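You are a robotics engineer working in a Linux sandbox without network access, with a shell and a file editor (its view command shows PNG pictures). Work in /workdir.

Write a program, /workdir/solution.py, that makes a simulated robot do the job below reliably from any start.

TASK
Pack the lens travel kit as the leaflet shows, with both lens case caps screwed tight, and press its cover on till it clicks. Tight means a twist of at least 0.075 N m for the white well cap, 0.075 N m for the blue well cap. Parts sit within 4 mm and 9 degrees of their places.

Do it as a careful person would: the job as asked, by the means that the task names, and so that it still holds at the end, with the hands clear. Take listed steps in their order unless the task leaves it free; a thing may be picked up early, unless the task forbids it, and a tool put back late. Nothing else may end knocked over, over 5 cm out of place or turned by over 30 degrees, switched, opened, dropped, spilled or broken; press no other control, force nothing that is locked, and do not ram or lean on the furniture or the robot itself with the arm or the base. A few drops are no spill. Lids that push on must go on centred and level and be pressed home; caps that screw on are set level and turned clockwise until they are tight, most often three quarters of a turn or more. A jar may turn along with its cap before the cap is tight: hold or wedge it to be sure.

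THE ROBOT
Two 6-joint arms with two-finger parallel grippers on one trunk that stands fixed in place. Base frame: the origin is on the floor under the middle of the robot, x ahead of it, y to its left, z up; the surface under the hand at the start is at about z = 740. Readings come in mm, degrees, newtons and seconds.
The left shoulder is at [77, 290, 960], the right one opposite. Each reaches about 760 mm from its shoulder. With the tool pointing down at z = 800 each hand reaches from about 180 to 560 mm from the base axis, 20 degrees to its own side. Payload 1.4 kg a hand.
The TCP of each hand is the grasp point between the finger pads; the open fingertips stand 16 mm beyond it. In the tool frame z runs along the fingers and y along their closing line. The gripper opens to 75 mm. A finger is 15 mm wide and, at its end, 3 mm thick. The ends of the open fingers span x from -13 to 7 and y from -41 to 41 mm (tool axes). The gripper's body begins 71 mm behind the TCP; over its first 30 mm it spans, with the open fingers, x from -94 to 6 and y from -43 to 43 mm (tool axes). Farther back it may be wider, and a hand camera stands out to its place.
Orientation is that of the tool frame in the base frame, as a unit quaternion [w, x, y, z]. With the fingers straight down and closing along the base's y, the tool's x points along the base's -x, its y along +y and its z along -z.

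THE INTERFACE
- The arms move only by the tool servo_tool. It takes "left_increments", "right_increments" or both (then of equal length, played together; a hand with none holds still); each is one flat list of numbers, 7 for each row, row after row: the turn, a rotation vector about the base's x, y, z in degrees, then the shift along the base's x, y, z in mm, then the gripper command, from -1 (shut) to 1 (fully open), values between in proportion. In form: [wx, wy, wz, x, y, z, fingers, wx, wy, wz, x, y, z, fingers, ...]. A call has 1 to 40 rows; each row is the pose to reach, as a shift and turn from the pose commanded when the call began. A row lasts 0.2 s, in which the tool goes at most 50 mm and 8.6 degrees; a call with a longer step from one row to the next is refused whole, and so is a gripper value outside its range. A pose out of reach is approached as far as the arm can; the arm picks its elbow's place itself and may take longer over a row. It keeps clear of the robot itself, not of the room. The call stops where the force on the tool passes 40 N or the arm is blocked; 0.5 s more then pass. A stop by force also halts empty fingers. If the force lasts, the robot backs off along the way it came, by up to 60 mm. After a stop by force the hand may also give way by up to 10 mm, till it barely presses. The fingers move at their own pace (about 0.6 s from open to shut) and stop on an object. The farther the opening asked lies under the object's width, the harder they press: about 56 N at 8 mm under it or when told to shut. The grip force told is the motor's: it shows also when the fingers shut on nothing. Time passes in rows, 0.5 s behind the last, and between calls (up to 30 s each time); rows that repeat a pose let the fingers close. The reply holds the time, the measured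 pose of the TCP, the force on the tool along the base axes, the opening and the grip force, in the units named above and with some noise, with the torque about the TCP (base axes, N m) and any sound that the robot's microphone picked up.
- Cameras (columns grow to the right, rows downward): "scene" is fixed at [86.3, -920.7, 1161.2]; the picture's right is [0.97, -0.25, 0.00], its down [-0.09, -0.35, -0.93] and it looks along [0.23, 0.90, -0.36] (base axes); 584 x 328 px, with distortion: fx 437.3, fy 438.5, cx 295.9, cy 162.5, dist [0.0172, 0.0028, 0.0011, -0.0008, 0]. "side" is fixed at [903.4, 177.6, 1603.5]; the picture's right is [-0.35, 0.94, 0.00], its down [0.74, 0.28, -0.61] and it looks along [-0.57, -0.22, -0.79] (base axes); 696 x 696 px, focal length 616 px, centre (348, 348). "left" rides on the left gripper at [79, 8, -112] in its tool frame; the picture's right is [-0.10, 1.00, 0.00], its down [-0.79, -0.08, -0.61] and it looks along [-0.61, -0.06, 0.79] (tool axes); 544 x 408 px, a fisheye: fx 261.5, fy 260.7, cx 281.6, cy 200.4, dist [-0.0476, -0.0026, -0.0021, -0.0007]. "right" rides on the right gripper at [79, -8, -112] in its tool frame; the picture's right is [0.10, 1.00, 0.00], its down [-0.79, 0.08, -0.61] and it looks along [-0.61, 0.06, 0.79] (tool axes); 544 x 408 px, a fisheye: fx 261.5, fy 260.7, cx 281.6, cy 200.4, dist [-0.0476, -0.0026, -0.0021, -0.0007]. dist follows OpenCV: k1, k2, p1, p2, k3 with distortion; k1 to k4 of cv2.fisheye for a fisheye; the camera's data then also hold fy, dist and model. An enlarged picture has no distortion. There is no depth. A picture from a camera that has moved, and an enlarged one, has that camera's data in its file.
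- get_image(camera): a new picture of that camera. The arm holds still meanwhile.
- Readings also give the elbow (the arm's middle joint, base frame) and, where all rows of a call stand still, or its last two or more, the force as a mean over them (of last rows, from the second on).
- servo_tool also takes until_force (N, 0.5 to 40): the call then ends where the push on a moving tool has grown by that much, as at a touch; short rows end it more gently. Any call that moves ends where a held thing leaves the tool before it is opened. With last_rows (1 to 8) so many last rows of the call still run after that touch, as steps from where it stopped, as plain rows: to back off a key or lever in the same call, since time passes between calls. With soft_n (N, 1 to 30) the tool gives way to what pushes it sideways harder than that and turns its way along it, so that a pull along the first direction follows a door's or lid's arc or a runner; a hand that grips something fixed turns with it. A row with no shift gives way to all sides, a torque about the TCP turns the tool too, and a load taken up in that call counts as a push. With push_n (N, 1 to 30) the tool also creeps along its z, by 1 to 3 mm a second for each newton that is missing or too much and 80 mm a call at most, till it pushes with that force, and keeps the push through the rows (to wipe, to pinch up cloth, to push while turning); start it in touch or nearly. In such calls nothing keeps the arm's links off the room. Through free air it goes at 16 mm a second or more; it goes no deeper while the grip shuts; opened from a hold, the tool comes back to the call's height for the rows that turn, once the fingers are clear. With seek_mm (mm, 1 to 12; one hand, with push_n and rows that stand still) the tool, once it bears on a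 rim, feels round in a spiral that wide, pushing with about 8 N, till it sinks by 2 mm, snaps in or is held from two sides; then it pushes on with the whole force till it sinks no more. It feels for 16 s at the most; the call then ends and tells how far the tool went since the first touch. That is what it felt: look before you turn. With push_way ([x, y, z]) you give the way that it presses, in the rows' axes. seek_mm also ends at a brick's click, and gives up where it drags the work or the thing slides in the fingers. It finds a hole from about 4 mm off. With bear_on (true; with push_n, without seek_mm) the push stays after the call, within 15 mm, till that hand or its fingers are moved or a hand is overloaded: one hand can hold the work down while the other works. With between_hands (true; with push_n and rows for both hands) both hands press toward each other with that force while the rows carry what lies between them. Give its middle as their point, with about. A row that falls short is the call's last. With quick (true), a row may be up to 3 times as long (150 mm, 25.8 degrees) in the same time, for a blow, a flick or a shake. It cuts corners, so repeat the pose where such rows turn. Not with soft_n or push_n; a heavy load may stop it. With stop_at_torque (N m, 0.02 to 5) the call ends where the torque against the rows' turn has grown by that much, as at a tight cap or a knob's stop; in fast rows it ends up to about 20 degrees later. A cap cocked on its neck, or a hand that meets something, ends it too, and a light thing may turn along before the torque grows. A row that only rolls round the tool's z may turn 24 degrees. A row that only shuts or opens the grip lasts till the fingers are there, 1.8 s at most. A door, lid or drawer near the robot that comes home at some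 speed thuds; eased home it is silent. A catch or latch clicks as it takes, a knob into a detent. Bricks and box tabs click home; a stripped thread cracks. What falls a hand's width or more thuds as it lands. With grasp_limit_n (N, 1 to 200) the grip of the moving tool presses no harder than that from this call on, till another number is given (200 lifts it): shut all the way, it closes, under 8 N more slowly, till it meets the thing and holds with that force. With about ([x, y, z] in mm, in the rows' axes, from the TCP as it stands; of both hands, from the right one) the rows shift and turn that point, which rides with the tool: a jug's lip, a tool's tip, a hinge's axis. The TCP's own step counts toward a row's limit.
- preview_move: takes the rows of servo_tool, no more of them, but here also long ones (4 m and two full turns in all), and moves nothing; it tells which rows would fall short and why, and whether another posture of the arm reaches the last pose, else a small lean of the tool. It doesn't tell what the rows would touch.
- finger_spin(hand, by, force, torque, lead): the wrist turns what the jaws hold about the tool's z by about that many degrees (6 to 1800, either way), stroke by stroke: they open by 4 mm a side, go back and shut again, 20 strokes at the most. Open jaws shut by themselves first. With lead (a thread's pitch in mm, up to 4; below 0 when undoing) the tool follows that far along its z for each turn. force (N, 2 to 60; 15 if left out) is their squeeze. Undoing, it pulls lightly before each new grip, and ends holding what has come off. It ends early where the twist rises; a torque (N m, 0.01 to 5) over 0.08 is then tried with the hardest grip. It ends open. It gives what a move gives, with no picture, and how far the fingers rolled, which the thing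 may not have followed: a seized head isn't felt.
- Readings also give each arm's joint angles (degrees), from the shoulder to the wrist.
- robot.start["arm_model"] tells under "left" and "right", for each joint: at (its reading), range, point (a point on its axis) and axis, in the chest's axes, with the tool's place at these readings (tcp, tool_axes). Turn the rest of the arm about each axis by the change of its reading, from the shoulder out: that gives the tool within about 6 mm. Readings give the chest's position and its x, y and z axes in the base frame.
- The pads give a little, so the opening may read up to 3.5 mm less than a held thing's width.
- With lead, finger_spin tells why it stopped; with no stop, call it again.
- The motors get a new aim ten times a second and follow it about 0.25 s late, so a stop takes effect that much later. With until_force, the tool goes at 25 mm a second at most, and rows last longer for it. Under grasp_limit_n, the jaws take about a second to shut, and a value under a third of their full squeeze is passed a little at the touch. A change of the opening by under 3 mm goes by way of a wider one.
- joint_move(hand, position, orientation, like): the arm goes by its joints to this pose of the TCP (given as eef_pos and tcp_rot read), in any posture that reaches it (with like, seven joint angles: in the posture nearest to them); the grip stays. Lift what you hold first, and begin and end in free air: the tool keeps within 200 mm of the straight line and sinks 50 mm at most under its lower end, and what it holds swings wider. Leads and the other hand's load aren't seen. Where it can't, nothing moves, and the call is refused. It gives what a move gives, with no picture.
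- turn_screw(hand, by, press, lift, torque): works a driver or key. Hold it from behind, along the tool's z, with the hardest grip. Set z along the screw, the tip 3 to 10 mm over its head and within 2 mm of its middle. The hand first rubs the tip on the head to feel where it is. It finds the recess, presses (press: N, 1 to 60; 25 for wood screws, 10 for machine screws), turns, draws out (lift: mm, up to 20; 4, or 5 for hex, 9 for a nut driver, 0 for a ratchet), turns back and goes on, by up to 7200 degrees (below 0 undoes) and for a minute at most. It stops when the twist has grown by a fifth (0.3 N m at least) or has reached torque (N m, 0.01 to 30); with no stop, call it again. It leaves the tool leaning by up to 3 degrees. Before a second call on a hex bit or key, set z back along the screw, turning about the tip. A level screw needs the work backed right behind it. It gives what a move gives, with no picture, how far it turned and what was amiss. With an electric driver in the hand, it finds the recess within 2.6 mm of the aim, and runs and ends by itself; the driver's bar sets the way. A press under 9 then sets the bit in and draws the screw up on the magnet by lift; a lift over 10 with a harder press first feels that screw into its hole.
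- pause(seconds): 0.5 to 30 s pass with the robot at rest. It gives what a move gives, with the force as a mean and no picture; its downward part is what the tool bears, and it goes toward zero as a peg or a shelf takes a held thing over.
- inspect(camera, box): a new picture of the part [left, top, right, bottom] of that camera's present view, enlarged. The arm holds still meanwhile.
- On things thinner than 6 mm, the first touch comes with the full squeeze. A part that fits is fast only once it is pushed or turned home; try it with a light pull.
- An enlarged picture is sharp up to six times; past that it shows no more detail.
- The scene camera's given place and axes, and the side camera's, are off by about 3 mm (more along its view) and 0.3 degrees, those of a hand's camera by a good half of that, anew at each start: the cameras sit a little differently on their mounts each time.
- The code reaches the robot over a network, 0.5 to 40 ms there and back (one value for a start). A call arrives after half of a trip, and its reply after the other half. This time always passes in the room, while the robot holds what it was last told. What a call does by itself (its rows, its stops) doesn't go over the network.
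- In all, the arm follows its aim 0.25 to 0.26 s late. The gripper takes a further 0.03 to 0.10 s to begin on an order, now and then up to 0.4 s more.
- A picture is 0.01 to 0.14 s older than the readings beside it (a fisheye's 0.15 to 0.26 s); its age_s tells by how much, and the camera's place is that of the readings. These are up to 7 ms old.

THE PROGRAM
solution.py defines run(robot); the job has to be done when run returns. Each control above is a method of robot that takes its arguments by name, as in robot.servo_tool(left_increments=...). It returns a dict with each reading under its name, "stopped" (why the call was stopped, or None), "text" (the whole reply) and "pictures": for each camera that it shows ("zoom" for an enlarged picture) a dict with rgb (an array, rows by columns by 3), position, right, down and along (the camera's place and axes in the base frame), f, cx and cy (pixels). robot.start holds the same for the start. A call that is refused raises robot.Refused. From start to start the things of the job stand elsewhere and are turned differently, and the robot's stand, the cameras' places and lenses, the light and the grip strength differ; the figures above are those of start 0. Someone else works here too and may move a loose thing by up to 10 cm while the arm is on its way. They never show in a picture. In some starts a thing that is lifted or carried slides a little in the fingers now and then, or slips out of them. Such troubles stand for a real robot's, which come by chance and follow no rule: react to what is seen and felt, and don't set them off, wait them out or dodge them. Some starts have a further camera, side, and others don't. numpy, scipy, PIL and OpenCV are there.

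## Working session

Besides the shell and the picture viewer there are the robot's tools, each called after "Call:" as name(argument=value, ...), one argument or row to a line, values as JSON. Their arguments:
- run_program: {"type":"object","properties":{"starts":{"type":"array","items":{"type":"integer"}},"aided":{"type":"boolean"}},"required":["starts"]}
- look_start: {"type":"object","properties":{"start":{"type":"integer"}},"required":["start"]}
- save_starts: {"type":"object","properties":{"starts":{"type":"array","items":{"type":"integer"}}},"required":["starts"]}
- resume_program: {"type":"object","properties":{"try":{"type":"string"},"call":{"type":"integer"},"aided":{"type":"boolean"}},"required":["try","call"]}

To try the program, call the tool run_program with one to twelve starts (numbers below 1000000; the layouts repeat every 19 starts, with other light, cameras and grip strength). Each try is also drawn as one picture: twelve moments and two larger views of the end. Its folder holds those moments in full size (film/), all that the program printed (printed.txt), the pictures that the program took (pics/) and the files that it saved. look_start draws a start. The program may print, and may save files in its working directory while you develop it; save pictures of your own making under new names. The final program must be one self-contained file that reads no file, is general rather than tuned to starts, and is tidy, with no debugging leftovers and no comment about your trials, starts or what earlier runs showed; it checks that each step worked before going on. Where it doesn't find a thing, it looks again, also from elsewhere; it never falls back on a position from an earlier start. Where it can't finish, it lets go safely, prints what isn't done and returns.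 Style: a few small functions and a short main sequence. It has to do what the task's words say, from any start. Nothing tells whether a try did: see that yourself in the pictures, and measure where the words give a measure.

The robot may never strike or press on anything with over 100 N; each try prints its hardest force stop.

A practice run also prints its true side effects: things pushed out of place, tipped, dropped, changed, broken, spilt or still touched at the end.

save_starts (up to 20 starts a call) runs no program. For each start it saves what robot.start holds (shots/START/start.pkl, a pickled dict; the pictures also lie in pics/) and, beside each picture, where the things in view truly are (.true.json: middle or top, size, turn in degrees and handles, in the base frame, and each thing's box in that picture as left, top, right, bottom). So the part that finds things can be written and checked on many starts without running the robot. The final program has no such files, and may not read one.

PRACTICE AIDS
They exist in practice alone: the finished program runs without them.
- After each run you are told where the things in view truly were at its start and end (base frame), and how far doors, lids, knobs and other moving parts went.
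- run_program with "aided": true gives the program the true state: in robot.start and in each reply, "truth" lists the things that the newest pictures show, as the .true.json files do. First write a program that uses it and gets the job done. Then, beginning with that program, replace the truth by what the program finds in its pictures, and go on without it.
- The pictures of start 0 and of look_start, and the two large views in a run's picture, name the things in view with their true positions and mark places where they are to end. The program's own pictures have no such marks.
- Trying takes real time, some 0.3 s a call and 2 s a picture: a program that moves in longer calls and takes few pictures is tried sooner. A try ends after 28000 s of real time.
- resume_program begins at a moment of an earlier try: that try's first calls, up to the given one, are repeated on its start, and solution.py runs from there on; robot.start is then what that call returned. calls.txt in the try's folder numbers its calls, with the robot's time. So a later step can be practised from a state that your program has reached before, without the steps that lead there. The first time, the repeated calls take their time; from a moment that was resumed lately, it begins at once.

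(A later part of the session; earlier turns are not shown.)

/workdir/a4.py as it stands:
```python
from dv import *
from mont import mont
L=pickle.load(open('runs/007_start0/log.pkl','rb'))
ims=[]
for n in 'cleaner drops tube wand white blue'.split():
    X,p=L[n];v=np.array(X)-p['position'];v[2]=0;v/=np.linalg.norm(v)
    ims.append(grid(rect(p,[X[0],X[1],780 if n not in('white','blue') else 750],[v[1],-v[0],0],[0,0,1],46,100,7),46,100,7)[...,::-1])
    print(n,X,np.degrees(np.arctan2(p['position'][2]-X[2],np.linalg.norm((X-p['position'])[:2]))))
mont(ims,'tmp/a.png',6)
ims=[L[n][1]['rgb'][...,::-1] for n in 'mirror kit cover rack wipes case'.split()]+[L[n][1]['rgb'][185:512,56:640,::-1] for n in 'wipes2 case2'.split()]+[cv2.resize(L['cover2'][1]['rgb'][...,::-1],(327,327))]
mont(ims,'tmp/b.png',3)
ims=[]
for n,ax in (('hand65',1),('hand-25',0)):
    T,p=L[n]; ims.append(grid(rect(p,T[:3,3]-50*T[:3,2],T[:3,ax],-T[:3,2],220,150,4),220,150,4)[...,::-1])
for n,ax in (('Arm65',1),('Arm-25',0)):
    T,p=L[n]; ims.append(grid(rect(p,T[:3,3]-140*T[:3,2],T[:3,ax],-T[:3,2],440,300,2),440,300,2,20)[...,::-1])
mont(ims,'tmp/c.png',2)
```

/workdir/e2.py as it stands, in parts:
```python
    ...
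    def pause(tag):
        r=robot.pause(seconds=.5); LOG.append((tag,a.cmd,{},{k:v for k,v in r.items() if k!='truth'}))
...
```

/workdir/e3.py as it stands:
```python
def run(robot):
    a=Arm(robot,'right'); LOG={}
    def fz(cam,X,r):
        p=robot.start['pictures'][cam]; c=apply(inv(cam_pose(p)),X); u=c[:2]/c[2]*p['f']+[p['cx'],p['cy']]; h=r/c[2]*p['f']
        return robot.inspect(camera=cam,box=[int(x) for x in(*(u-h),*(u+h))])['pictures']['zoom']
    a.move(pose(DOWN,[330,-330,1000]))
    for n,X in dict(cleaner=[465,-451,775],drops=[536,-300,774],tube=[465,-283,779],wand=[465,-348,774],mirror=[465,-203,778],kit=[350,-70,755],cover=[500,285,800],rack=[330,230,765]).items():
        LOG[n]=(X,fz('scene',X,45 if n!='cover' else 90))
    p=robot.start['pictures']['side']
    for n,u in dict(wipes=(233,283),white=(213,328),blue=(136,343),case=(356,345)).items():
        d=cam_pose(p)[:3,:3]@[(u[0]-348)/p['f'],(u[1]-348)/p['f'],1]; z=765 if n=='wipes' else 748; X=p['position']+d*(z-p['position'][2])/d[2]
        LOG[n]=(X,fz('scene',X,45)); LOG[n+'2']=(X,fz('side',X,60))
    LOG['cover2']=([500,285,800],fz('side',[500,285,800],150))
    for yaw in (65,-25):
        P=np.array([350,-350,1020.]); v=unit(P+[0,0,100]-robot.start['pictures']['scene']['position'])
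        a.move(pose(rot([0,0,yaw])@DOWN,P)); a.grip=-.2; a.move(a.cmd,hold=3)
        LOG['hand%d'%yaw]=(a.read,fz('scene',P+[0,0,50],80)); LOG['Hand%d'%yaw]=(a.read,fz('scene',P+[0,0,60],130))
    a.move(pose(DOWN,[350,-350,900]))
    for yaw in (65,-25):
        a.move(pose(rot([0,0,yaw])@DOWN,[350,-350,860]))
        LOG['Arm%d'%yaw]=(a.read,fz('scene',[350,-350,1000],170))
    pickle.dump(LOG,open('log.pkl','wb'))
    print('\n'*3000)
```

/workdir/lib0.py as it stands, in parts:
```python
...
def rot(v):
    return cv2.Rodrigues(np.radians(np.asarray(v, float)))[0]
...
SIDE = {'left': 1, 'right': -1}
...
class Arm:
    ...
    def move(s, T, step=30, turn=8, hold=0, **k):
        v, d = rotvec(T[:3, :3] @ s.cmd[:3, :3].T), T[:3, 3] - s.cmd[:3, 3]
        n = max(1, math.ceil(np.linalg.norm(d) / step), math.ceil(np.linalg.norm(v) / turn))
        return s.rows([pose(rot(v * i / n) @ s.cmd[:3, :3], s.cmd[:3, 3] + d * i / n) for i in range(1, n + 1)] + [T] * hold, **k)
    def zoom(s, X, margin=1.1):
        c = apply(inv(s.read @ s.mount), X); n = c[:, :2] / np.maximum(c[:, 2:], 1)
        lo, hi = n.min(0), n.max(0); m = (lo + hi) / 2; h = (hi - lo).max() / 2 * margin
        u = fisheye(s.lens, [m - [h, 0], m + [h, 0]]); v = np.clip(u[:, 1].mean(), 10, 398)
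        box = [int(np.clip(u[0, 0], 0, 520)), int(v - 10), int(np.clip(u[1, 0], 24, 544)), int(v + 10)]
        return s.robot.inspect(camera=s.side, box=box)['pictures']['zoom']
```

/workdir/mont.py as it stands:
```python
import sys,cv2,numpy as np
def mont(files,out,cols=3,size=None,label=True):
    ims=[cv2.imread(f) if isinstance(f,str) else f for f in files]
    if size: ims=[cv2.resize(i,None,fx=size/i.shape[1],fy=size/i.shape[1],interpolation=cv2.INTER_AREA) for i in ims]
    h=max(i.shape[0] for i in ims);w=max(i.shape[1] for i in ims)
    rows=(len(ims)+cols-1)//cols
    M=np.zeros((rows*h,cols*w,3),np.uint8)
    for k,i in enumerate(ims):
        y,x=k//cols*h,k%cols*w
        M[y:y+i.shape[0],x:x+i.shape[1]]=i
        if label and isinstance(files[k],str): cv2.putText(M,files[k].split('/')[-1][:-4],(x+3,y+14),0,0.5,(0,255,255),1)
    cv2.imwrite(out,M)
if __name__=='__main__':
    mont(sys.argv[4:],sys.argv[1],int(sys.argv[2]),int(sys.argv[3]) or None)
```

View /workdir/tmp/a.png

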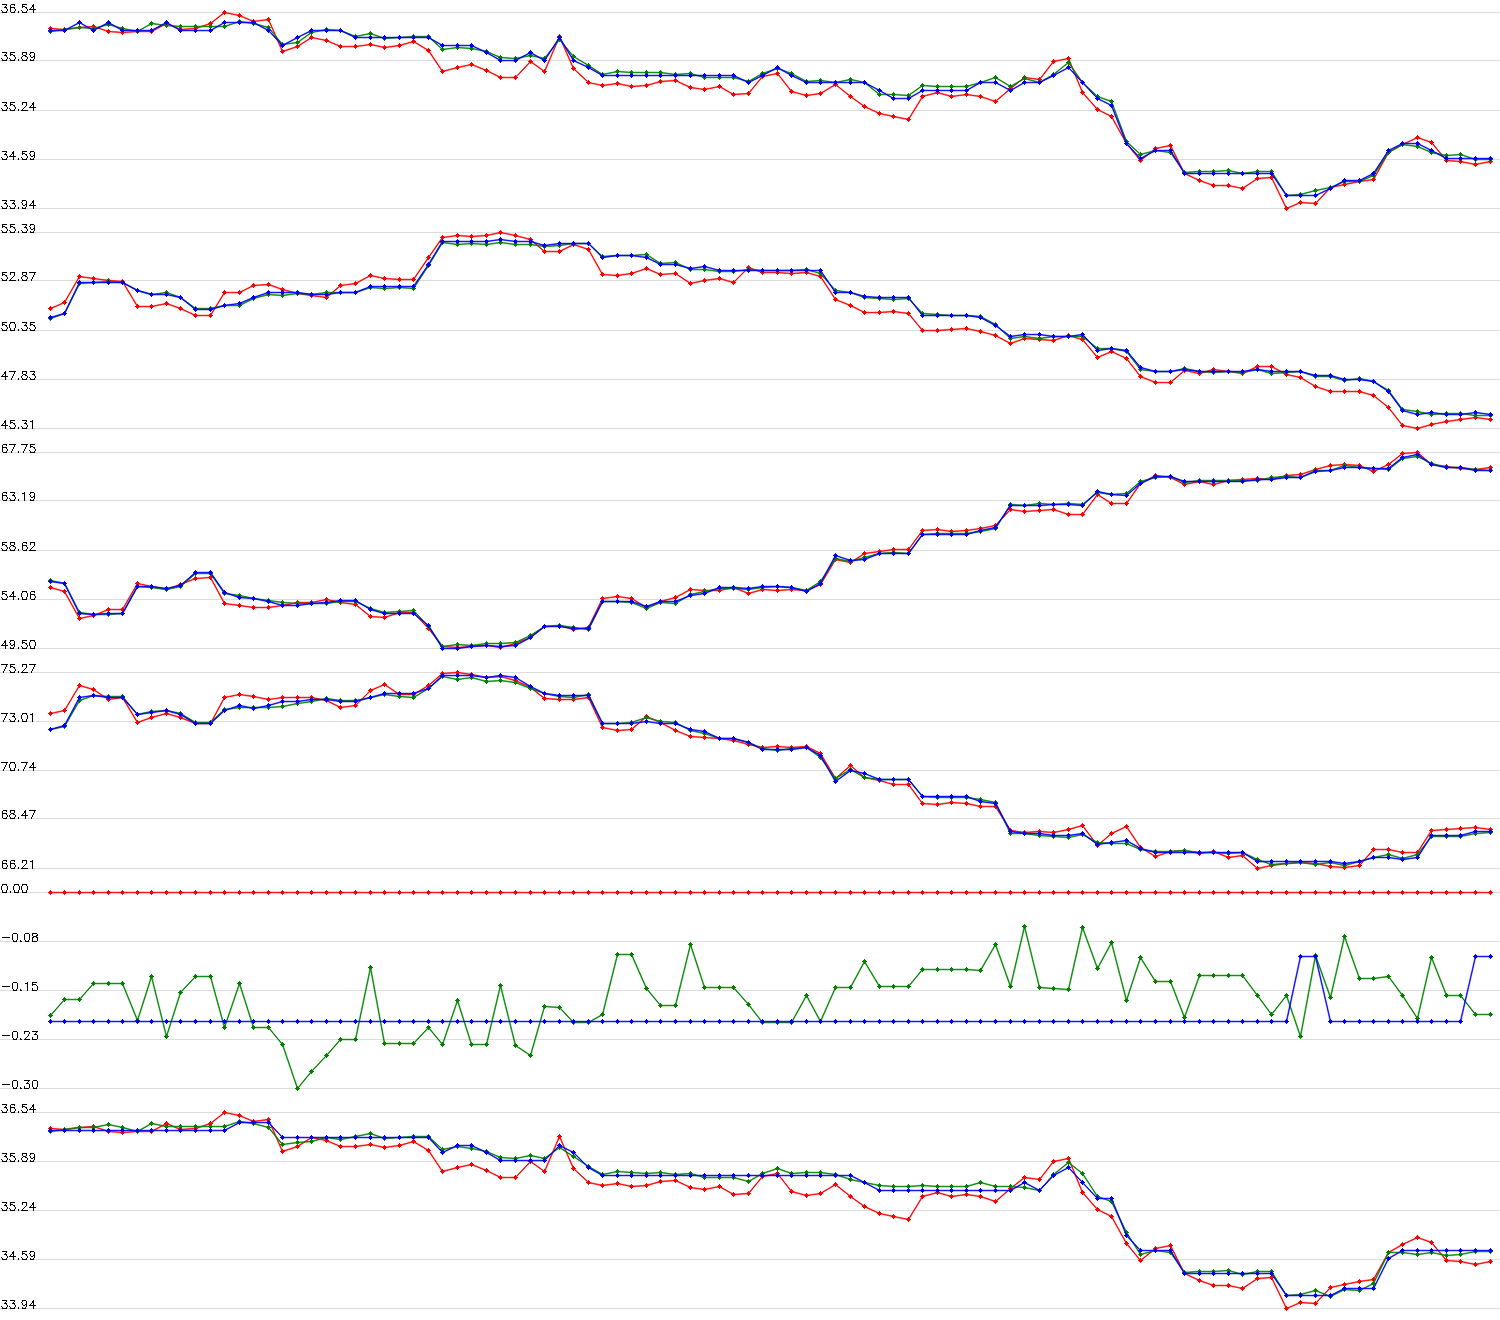

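View /workdir/tmp/b.png

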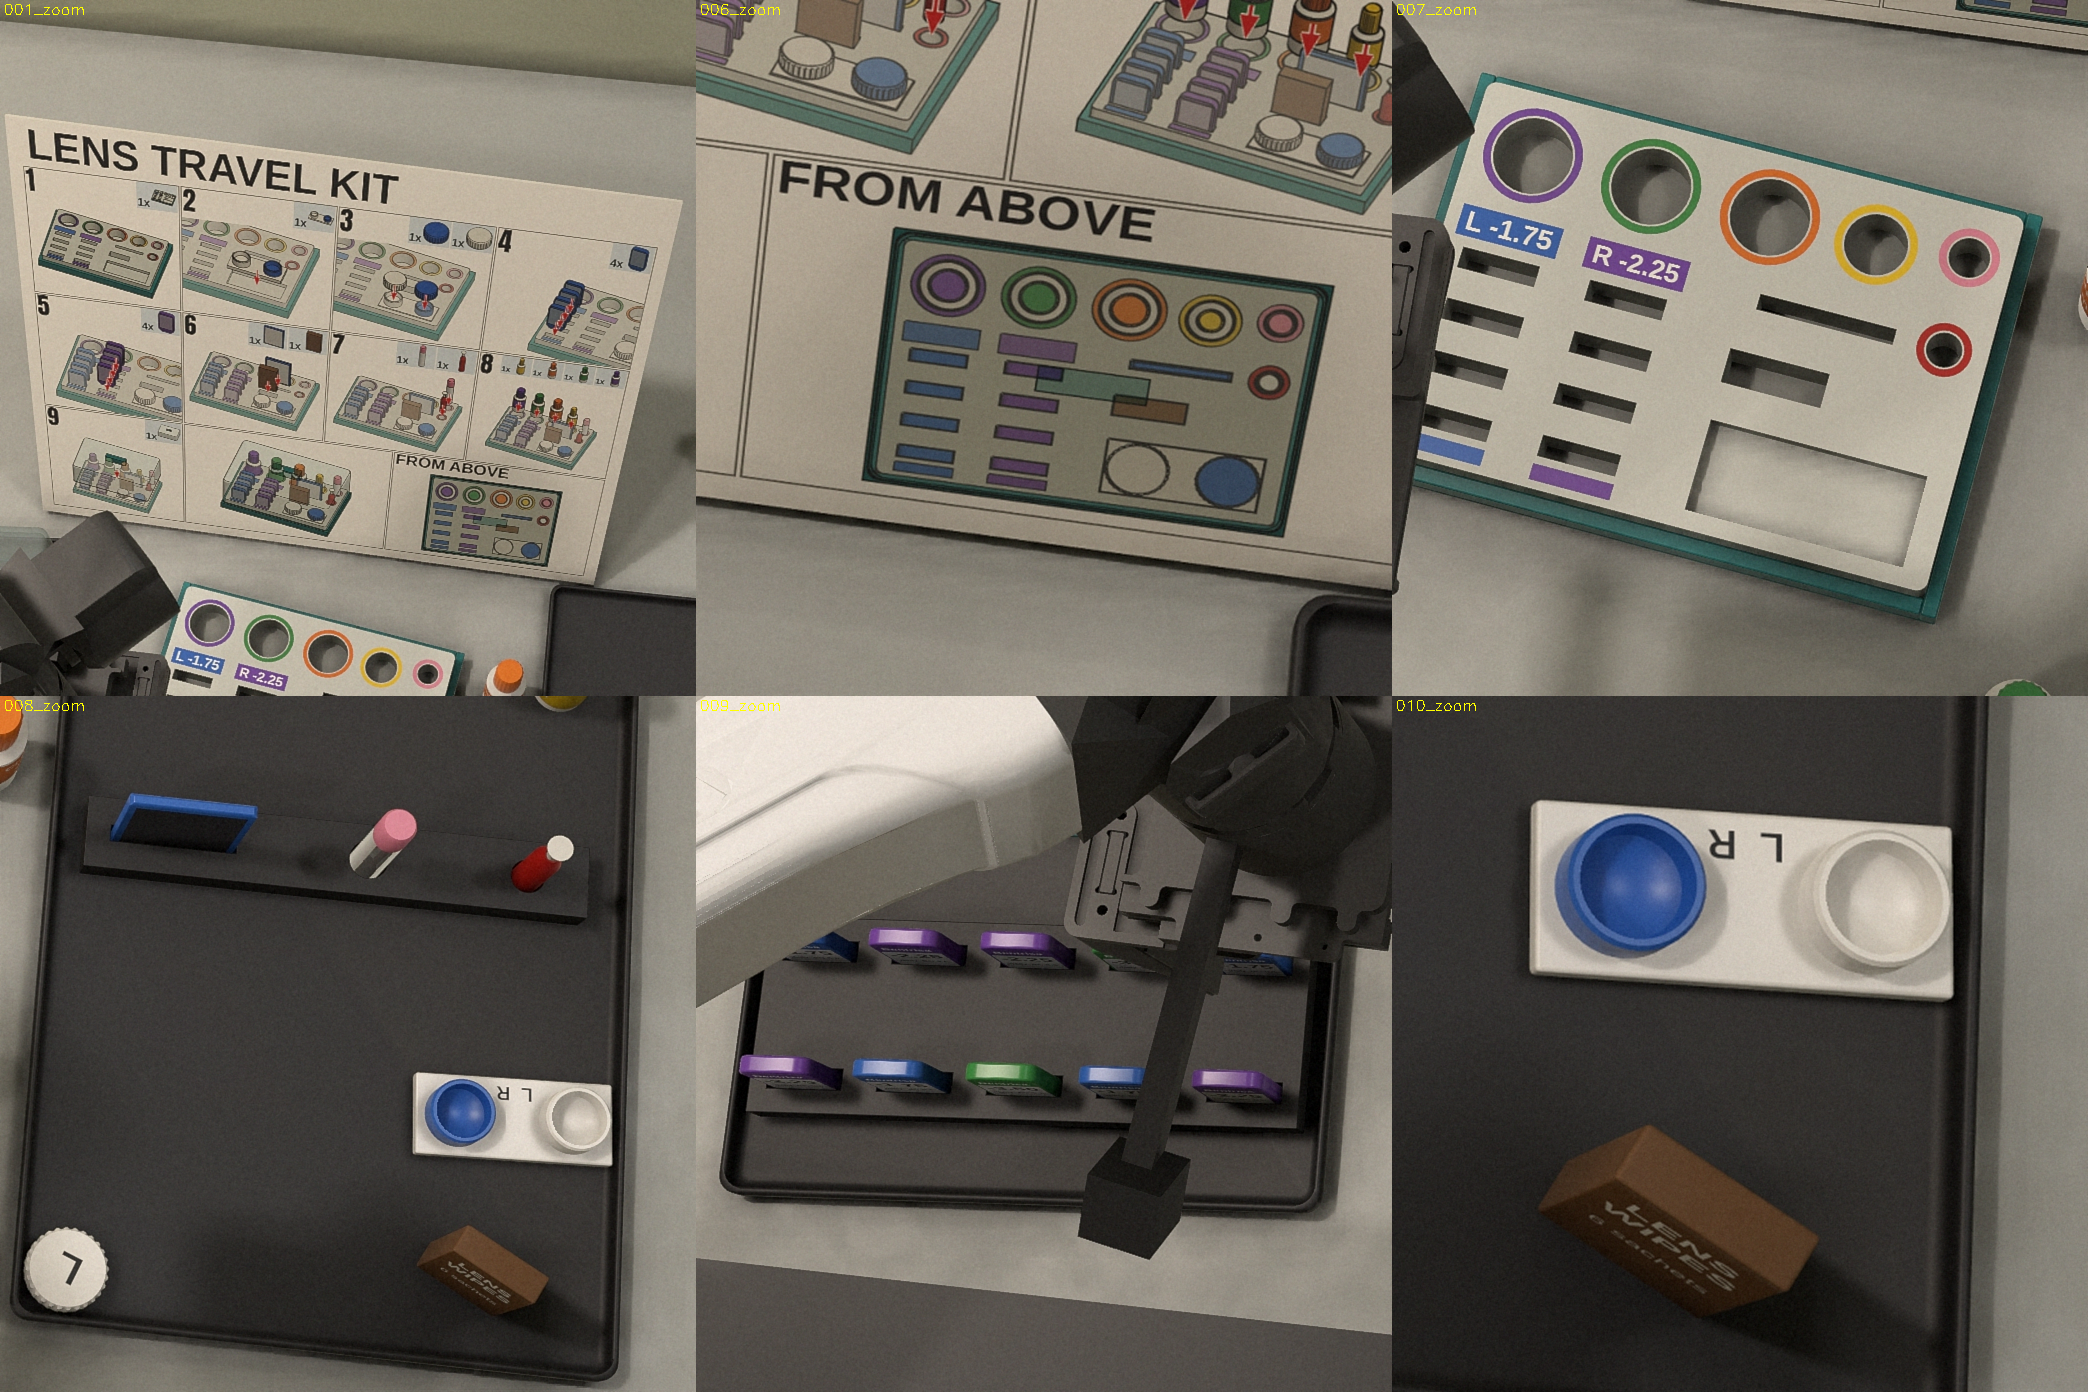

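View /workdir/tmp/c.png

```text
The path /workdir/tmp/c.png does not exist. Please provide a valid path.
```

```bash
cd /workdir; rm tmp/?.png; python3 - <<'E'
s=open('e3.py').read()
s=s.replace("box=[int(x) for x in(*(u-h),*(u+h))]","box=[int(max(x,0)) for x in(*(u-h),*(u+h))]").replace("1020.","880.").replace("[350,-350,1000],170","[350,-350,960],150")
open('e3.py','w').write(s)
E
cat lib0.py e3.py > solution.py
```

```text
(no output)
```

Call:
run_program(
  starts=[0],
  aided=true,
)

```text
start 0: the program ran to its end; ended at 18 s after 31 calls; force stops 0; side effects: none; picture: runs/008_start0/film.png
truly, at the start (base frame, mm): travel kit base middle [443.0, -10.0, 752.0], turned 178.0 degrees; blue lens blister middle [361.0, 384.0, 769.0], turned -93.0 degrees; purple lens blister middle [359.0, 340.0, 769.0], turned -93.0 degrees; purple lens blister middle [357.0, 296.0, 769.0], turned -93.0 degrees; blue lens blister middle [353.0, 208.0, 769.0], turned -93.0 degrees; purple lens blister middle [309.0, 386.0, 769.0], turned -93.0 degrees; blue lens blister middle [307.0, 342.0, 769.0], turned -93.0 degrees; blue lens blister middle [303.0, 255.0, 769.0], turned -93.0 degrees; purple lens blister middle [301.0, 211.0, 769.0], turned -93.0 degrees; sealed solution bottle middle [553.0, -191.0, 779.0], turned 4.0 degrees; sealed saline bottle middle [286.0, -194.0, 779.0], turned -115.0 degrees; sealed cleaner bottle middle [465.0, -451.0, 775.0], turned 105.0 degrees; sealed drops bottle middle [536.0, -300.0, 774.0], turned -173.0 degrees; tweezers tube middle [465.0, -283.0, 779.0], turned -90.0 degrees; lens wand middle [465.0, -348.0, 774.0], turned -90.0 degrees; pocket mirror middle [465.0, -203.0, 778.0], turned -90.0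 degrees
truly, at the end (base frame, mm): travel kit base middle [443.0, -10.0, 752.0], turned 178.0 degrees; blue lens blister middle [361.0, 384.0, 769.0], turned -93.0 degrees; purple lens blister middle [359.0, 340.0, 769.0], turned -93.0 degrees; purple lens blister middle [357.0, 296.0, 769.0], turned -93.0 degrees; blue lens blister middle [353.0, 208.0, 769.0], turned -93.0 degrees; purple lens blister middle [309.0, 386.0, 769.0], turned -93.0 degrees; blue lens blister middle [307.0, 342.0, 769.0], turned -93.0 degrees; blue lens blister middle [303.0, 255.0, 769.0], turned -93.0 degrees; purple lens blister middle [301.0, 211.0, 769.0], turned -93.0 degrees; sealed solution bottle middle [553.0, -191.0, 779.0], turned 4.0 degrees; sealed saline bottle middle [286.0, -194.0, 779.0], turned -115.0 degrees; sealed cleaner bottle middle [465.0, -451.0, 775.0], turned 105.0 degrees; sealed drops bottle middle [536.0, -300.0, 774.0], turned -173.0 degrees; tweezers tube middle [465.0, -283.0, 779.0], turned -90.0 degrees; lens wand middle [465.0, -348.0, 774.0], turned -90.0 degrees; pocket mirror middle [465.0, -203.0, 778.0], turned -90.0 degrees
```

```bash
cd /workdir; sed -i 's/007_/008_/' a4.py; python3 a4.py
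```

```text
cleaner [465, -451, 775] 32.622995632061716
drops [536, -300, 774] 26.801238062108318
tube [465, -283, 779] 27.26310388248457
wand [465, -348, 774] 29.4208489881369
white [ 328.57 -298.34  748.  ] 31.74496333569278
blue [ 406.93 -409.12  748.  ] 34.38715600739707
```

View /workdir/tmp/a.png

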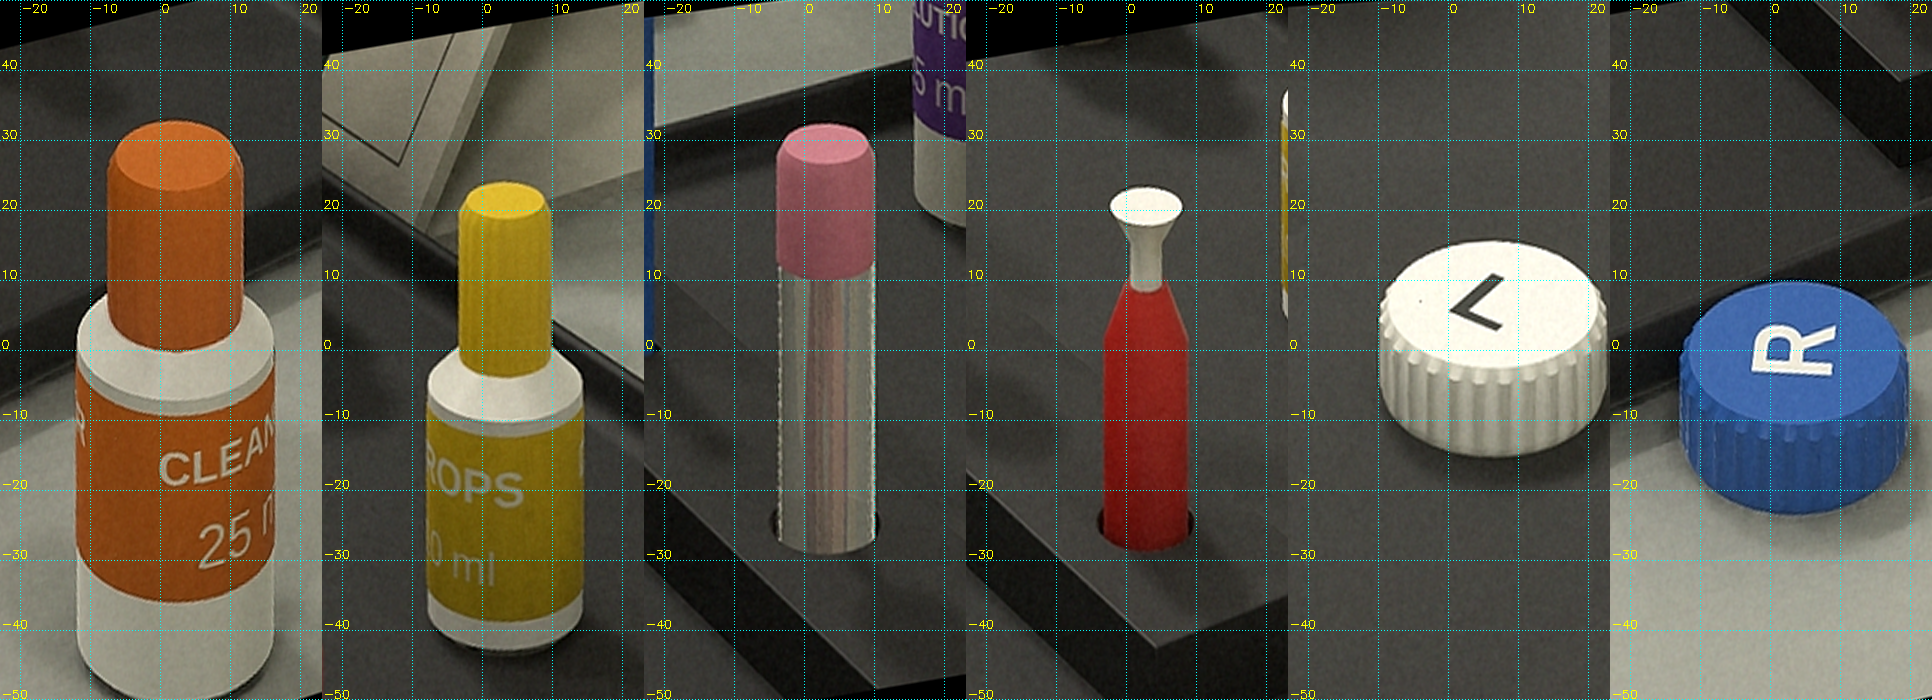

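View /workdir/tmp/b.png

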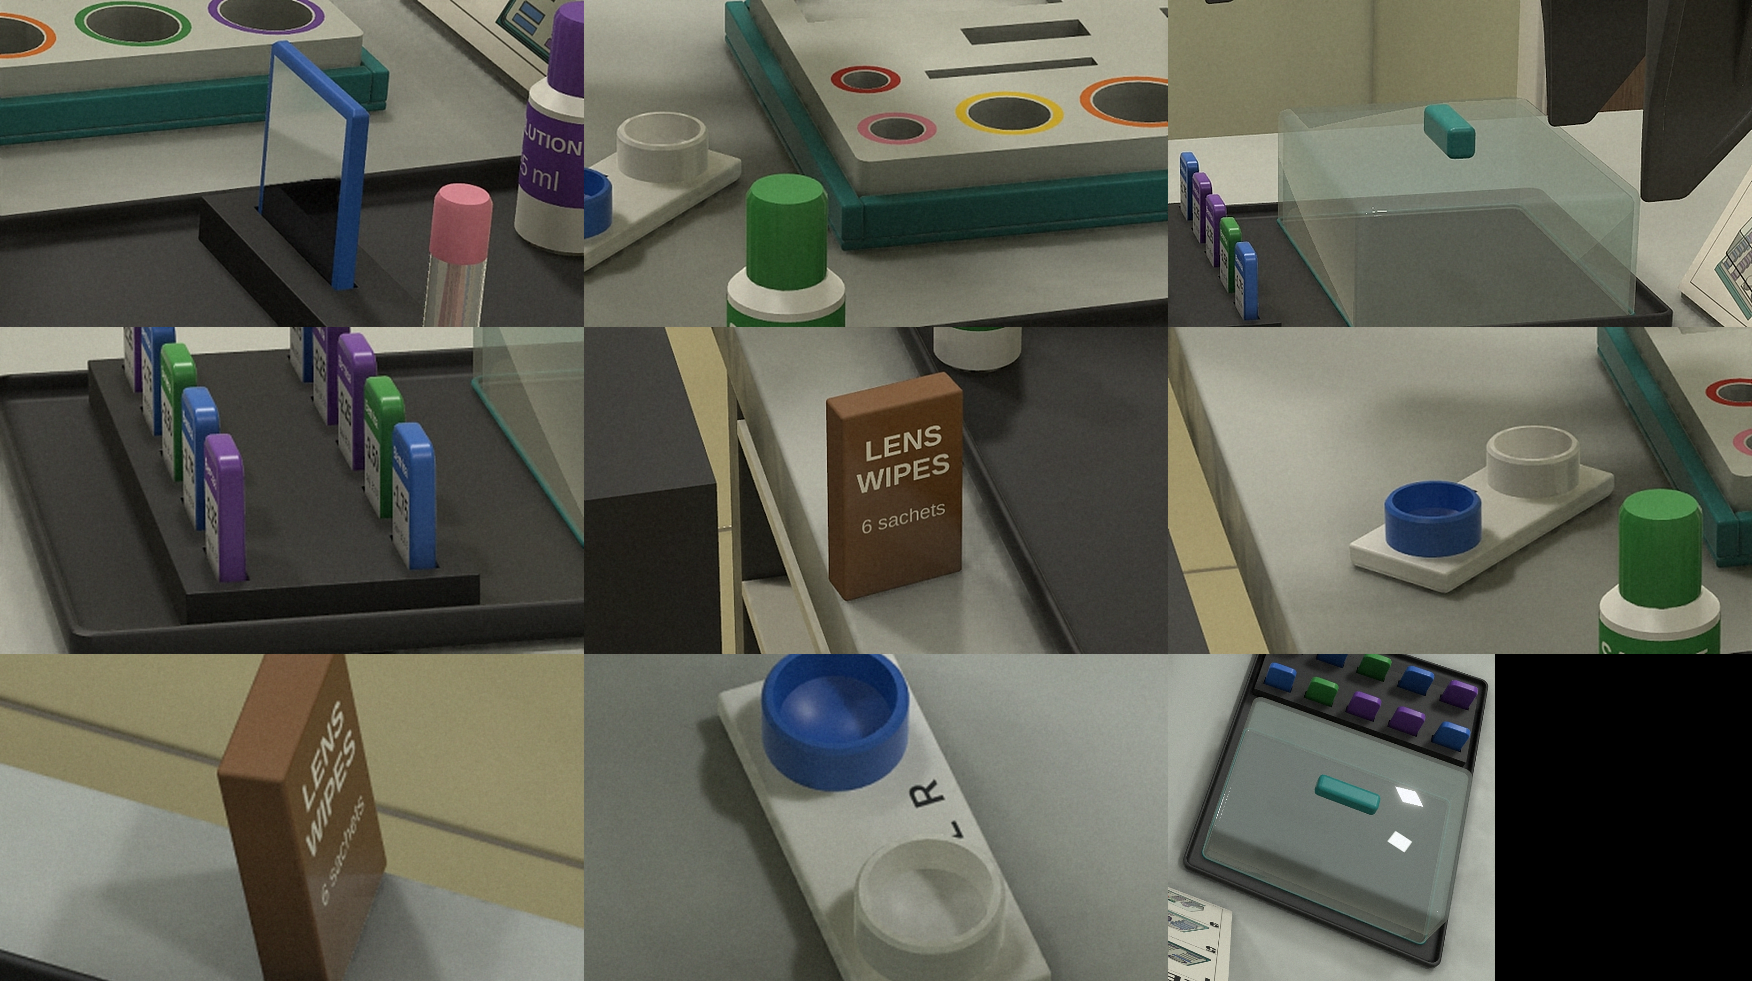

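View /workdir/tmp/c.png

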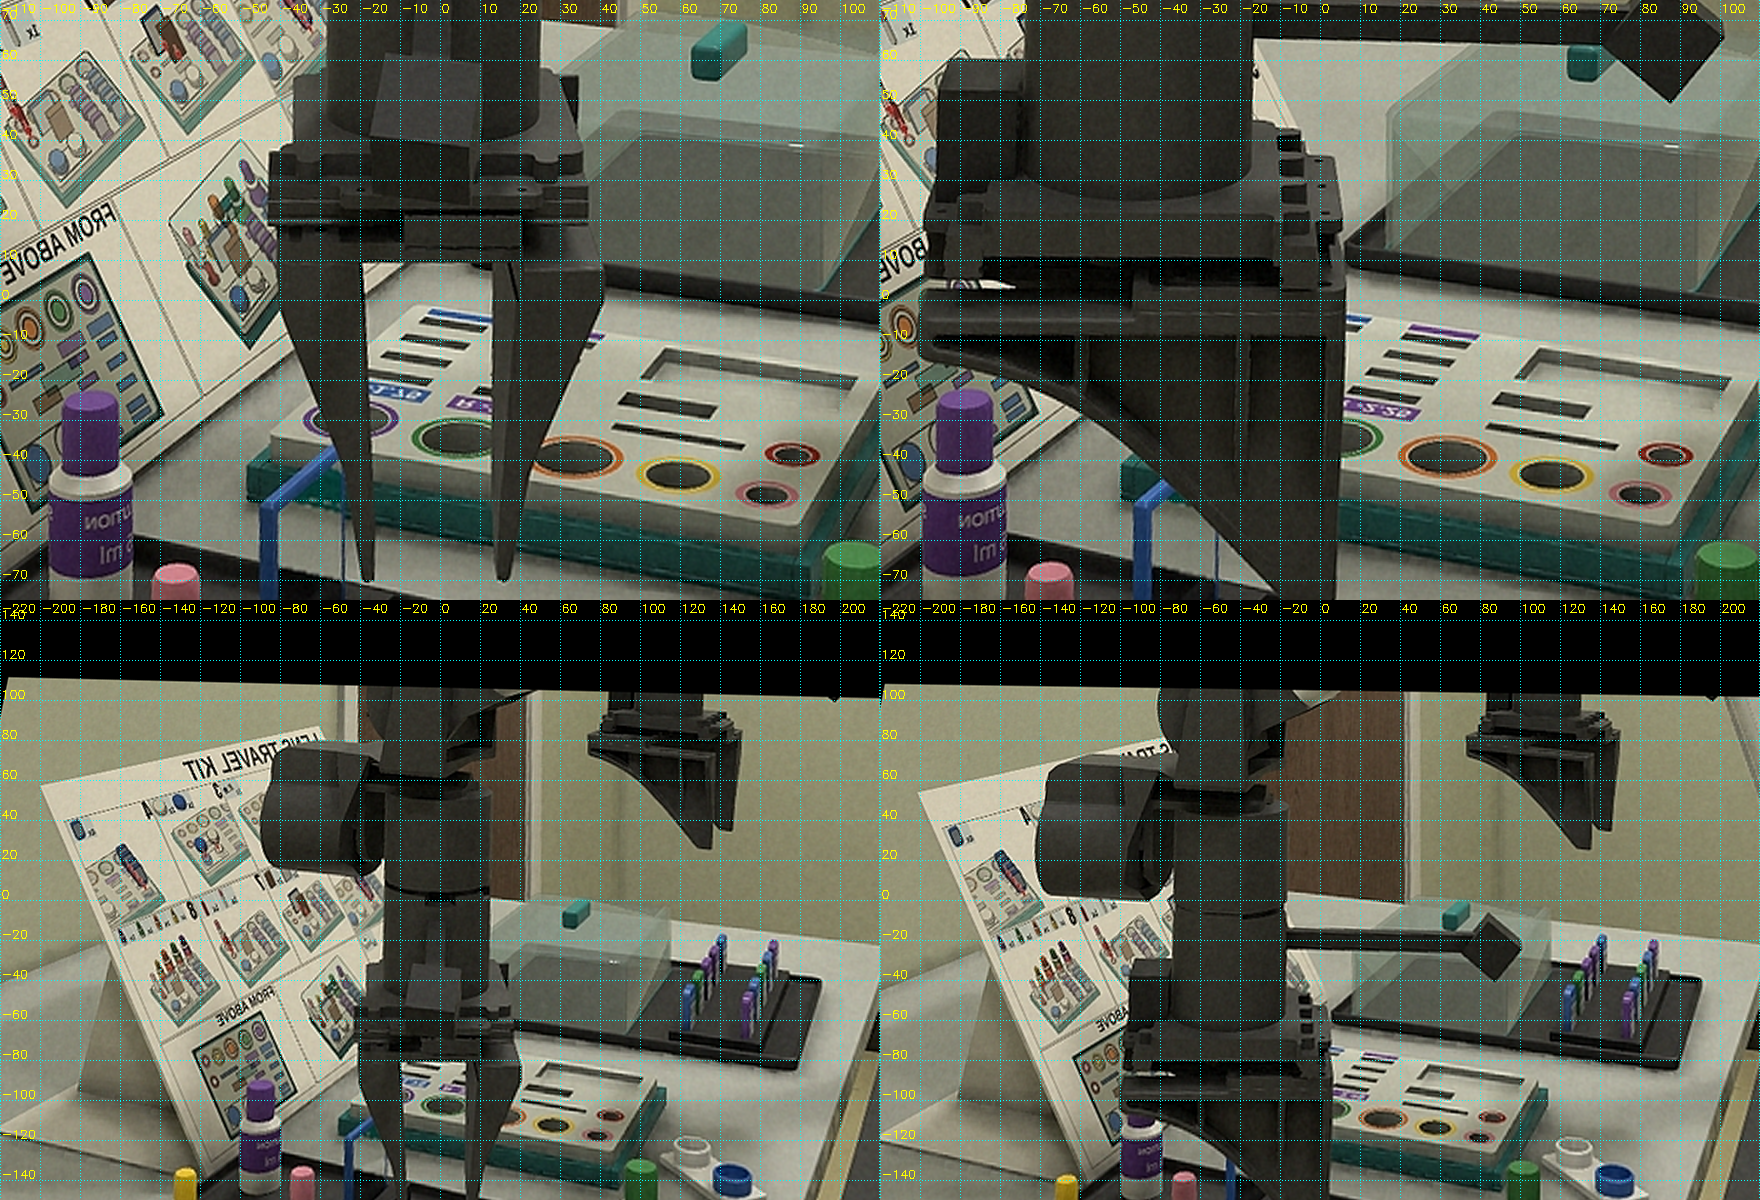

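```bash
cd /workdir
mkdir -p src; cat > src/p1_geom.py <<'E'
"""Packs the lens travel kit. Lengths are in mm, angles in degrees, poses are 4 x 4 matrices."""
import itertools
import math

import cv2
import numpy as np
from scipy.spatial.transform import Rotation


class Trouble(Exception):
    """A step did not work out."""


# ---------------------------------------------------------------- geometry

def pose(R=np.eye(3), t=(0, 0, 0)):
    T = np.eye(4)
    T[:3, :3], T[:3, 3] = R, t
    return T


def shift(x=0, y=0, z=0):
    return pose(t=(x, y, z))


def turn(x=0, y=0, z=0):
    return pose(cv2.Rodrigues(np.radians([float(x), float(y), float(z)]))[0])


def inv(T):
    return pose(T[:3, :3].T, -T[:3, :3].T @ T[:3, 3])


def rotvec(T):
    return np.degrees(Rotation.from_matrix(T[:3, :3]).as_rotvec())


def apply(T, points):
    return np.asarray(points, float) @ T[:3, :3].T + T[:3, 3]


def norm(v):
    return np.linalg.norm(v, axis=-1)


def unit(v):
    return v / (norm(v)[..., None] + 1e-12)


def change(A, B):
    """The turn and the shift, along the outer axes, that lead from pose A to pose B."""
    return np.r_[rotvec(B @ inv(A)), B[:3, 3] - A[:3, 3]]


def changed(T, d):
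    return pose((turn(*d[:3]) @ T)[:3, :3], T[:3, 3] + d[3:])


def heading(T):
    return math.degrees(math.atan2(T[1, 0], T[0, 0]))


def lean(T):
    return math.degrees(math.acos(np.clip(T[2, 2], -1, 1)))


def ramp(x, zero, one):
    return np.clip((x - zero) / (one - zero), 0, 1)


# ---------------------------------------------------------------- the arms

UPPER_ARM, FOREARM, FOREARM_BEND, WRIST, TOOL = 264.0, 252.24, 13.76, 73.8, np.array([44, 0, 166.5])
JOINT_LOW, JOINT_HIGH = np.array([-120, -40, 27, -85, -80, -114]), np.array([120, 110, 150, 85, 80, 114])
DOWN = turn(y=180)


def forward(base, q):
    """The tool's pose at joint angles q, for an arm whose first axis passes through base."""
    a = np.radians([q[1], q[1] + q[2] - FOREARM_BEND, q[1] + q[2] + q[3]])
    links = np.array([UPPER_ARM, FOREARM, WRIST])
    wrist = shift(*base) @ turn(z=q[0]) @ shift(20 + links @ np.sin(a), 0, links @ np.cos(a))
    return wrist @ turn(y=q[1] + q[2] + q[3]) @ turn(x=q[4]) @ turn(z=q[5]) @ shift(*TOOL)


def joints(base, T):
    """The joint angles for tool pose T; the elbow comes out straight if T is too far."""
    w = T[:3, 3] - T[:3, :3] @ TOOL - base
    swing = math.degrees(math.atan2(w[1], w[0]))
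    S = turn(z=-swing) @ T
    pitch = math.atan2(S[0, 2], S[2, 2]) % (2 * math.pi)
    r, z = math.hypot(w[0], w[1]) - 20 - WRIST * math.sin(pitch), w[2] - WRIST * math.cos(pitch)
    bend = math.acos(np.clip((r * r + z * z - UPPER_ARM ** 2 - FOREARM ** 2) / (2 * UPPER_ARM * FOREARM), -1, 1))
    shoulder = math.atan2(r, z) - math.atan2(FOREARM * math.sin(bend), UPPER_ARM + FOREARM * math.cos(bend))
    elbow = bend + math.radians(FOREARM_BEND)
    side, roll = -math.asin(np.clip(S[1, 2], -1, 1)), math.atan2(S[1, 0], S[1, 1])
    return np.r_[swing, np.degrees([shoulder, elbow, pitch - shoulder - elbow, side, roll])]


def error_terms(base, T, slack):
    """How each of an arm's 23 unknown errors turns and shifts the tool away from its reading T."""
    q = joints(base, T)
    here = forward(base, q)
    J = np.array([change(here, forward(base, q + d)) for d in 0.01 * np.eye(6)]).T / 0.01
    stand = np.eye(6)
    stand[3:, :3] = np.radians(np.cross(np.eye(3), T[:3, 3] - base)).T
    mount = np.kron(np.eye(2), T[:3, :3])
    wrist_load = -J[5, 3] / 4
    elbow_load = wrist_load + 1.6 * math.sin(math.radians(q[1] + q[2] - FOREARM_BEND))
    sag = J[:, 1:5] * [elbow_load + 2.4 * math.sin(math.radians(q[1])), elbow_load, wrist_load, -J[5, 4] / 4]
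    return np.c_[J, stand, mount, sag, -slack * J[:, 0]]


ERROR_MEAN = np.r_[np.zeros(7), -1, np.zeros(10), 0.16, -0.08, 0.6, 1, 0.1]
ERROR_SPREAD = np.r_[0.4, 0.4, 1, 2.5, 2.5, 1.5, 0.3, 0.4, 0.3, 8, 5, 3, 0.2, 0.2, 1, 2, 1.5, 2.5, 0.05, 0.1, 0.2, 0.2, 0.02]
CAMERA_SHIFT = slice(15, 18)


E
cat > e4.py <<'E'
exec(LIB0)
ST={'right':[(270,-480,950,0,0,-20),(270,-280,960,0,5,25),(290,-70,950,0,0,-20),(420,-20,950,10,25,20),(450,-250,950,0,25,-10),(560,-380,950,0,38,10),(450,-480,950,-10,25,40)],
    'left':[(280,380,950,0,0,-20),(280,140,950,0,0,25),(420,80,950,-10,25,-20),(430,330,960,10,22,-35)]}
def run(robot):
    A={s:Arm(robot,s) for s in SIDE}; LOG=[]
    t=[t for t in robot.start['truth'] if 'base' in t['name']][0]
    K=pose(rot([0,0,t['yaw']]),[*t['centre'][:2],764])
    C=apply(K,[[x,y,0] for x in(-105,105) for y in(-75,75)])
    for s,a in A.items():
        a.grip=-1; a.move(pose(DOWN,[270,400*SIDE[s],950]))
    for s,a in A.items():
        for x,y,z,roll,tilt,yaw in ST[s]:
            az=math.degrees(math.atan2(y-300*SIDE[s],x-60))
            a.move(pose(rot([0,0,az])@rot([roll,-tilt,0])@rot([0,0,yaw])@DOWN,[x,y,z]),step=45)
            r=robot.pause(seconds=.5)
            p=robot.inspect(camera=s,box=[110,40,454,70])['pictures']['zoom']
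            c=apply(inv(a.read@a.mount),K[:3,3])
            k=a.zoom(C,1.15) if c[2]>50 and abs(c[0]/c[2])<1.3 and c[1]/c[2]>-1 else None
            LOG.append((s,{k:v for k,v in r.items() if k!='truth'},p,k))
        a.move(pose(DOWN,[270,400*SIDE[s],950]),step=45)
    pickle.dump(LOG,open('log.pkl','wb'))
    print('\n'*3000)
E
(cat lib0.py; tail -n +2 e4.py) > solution.py
```

```text
(no output)
```

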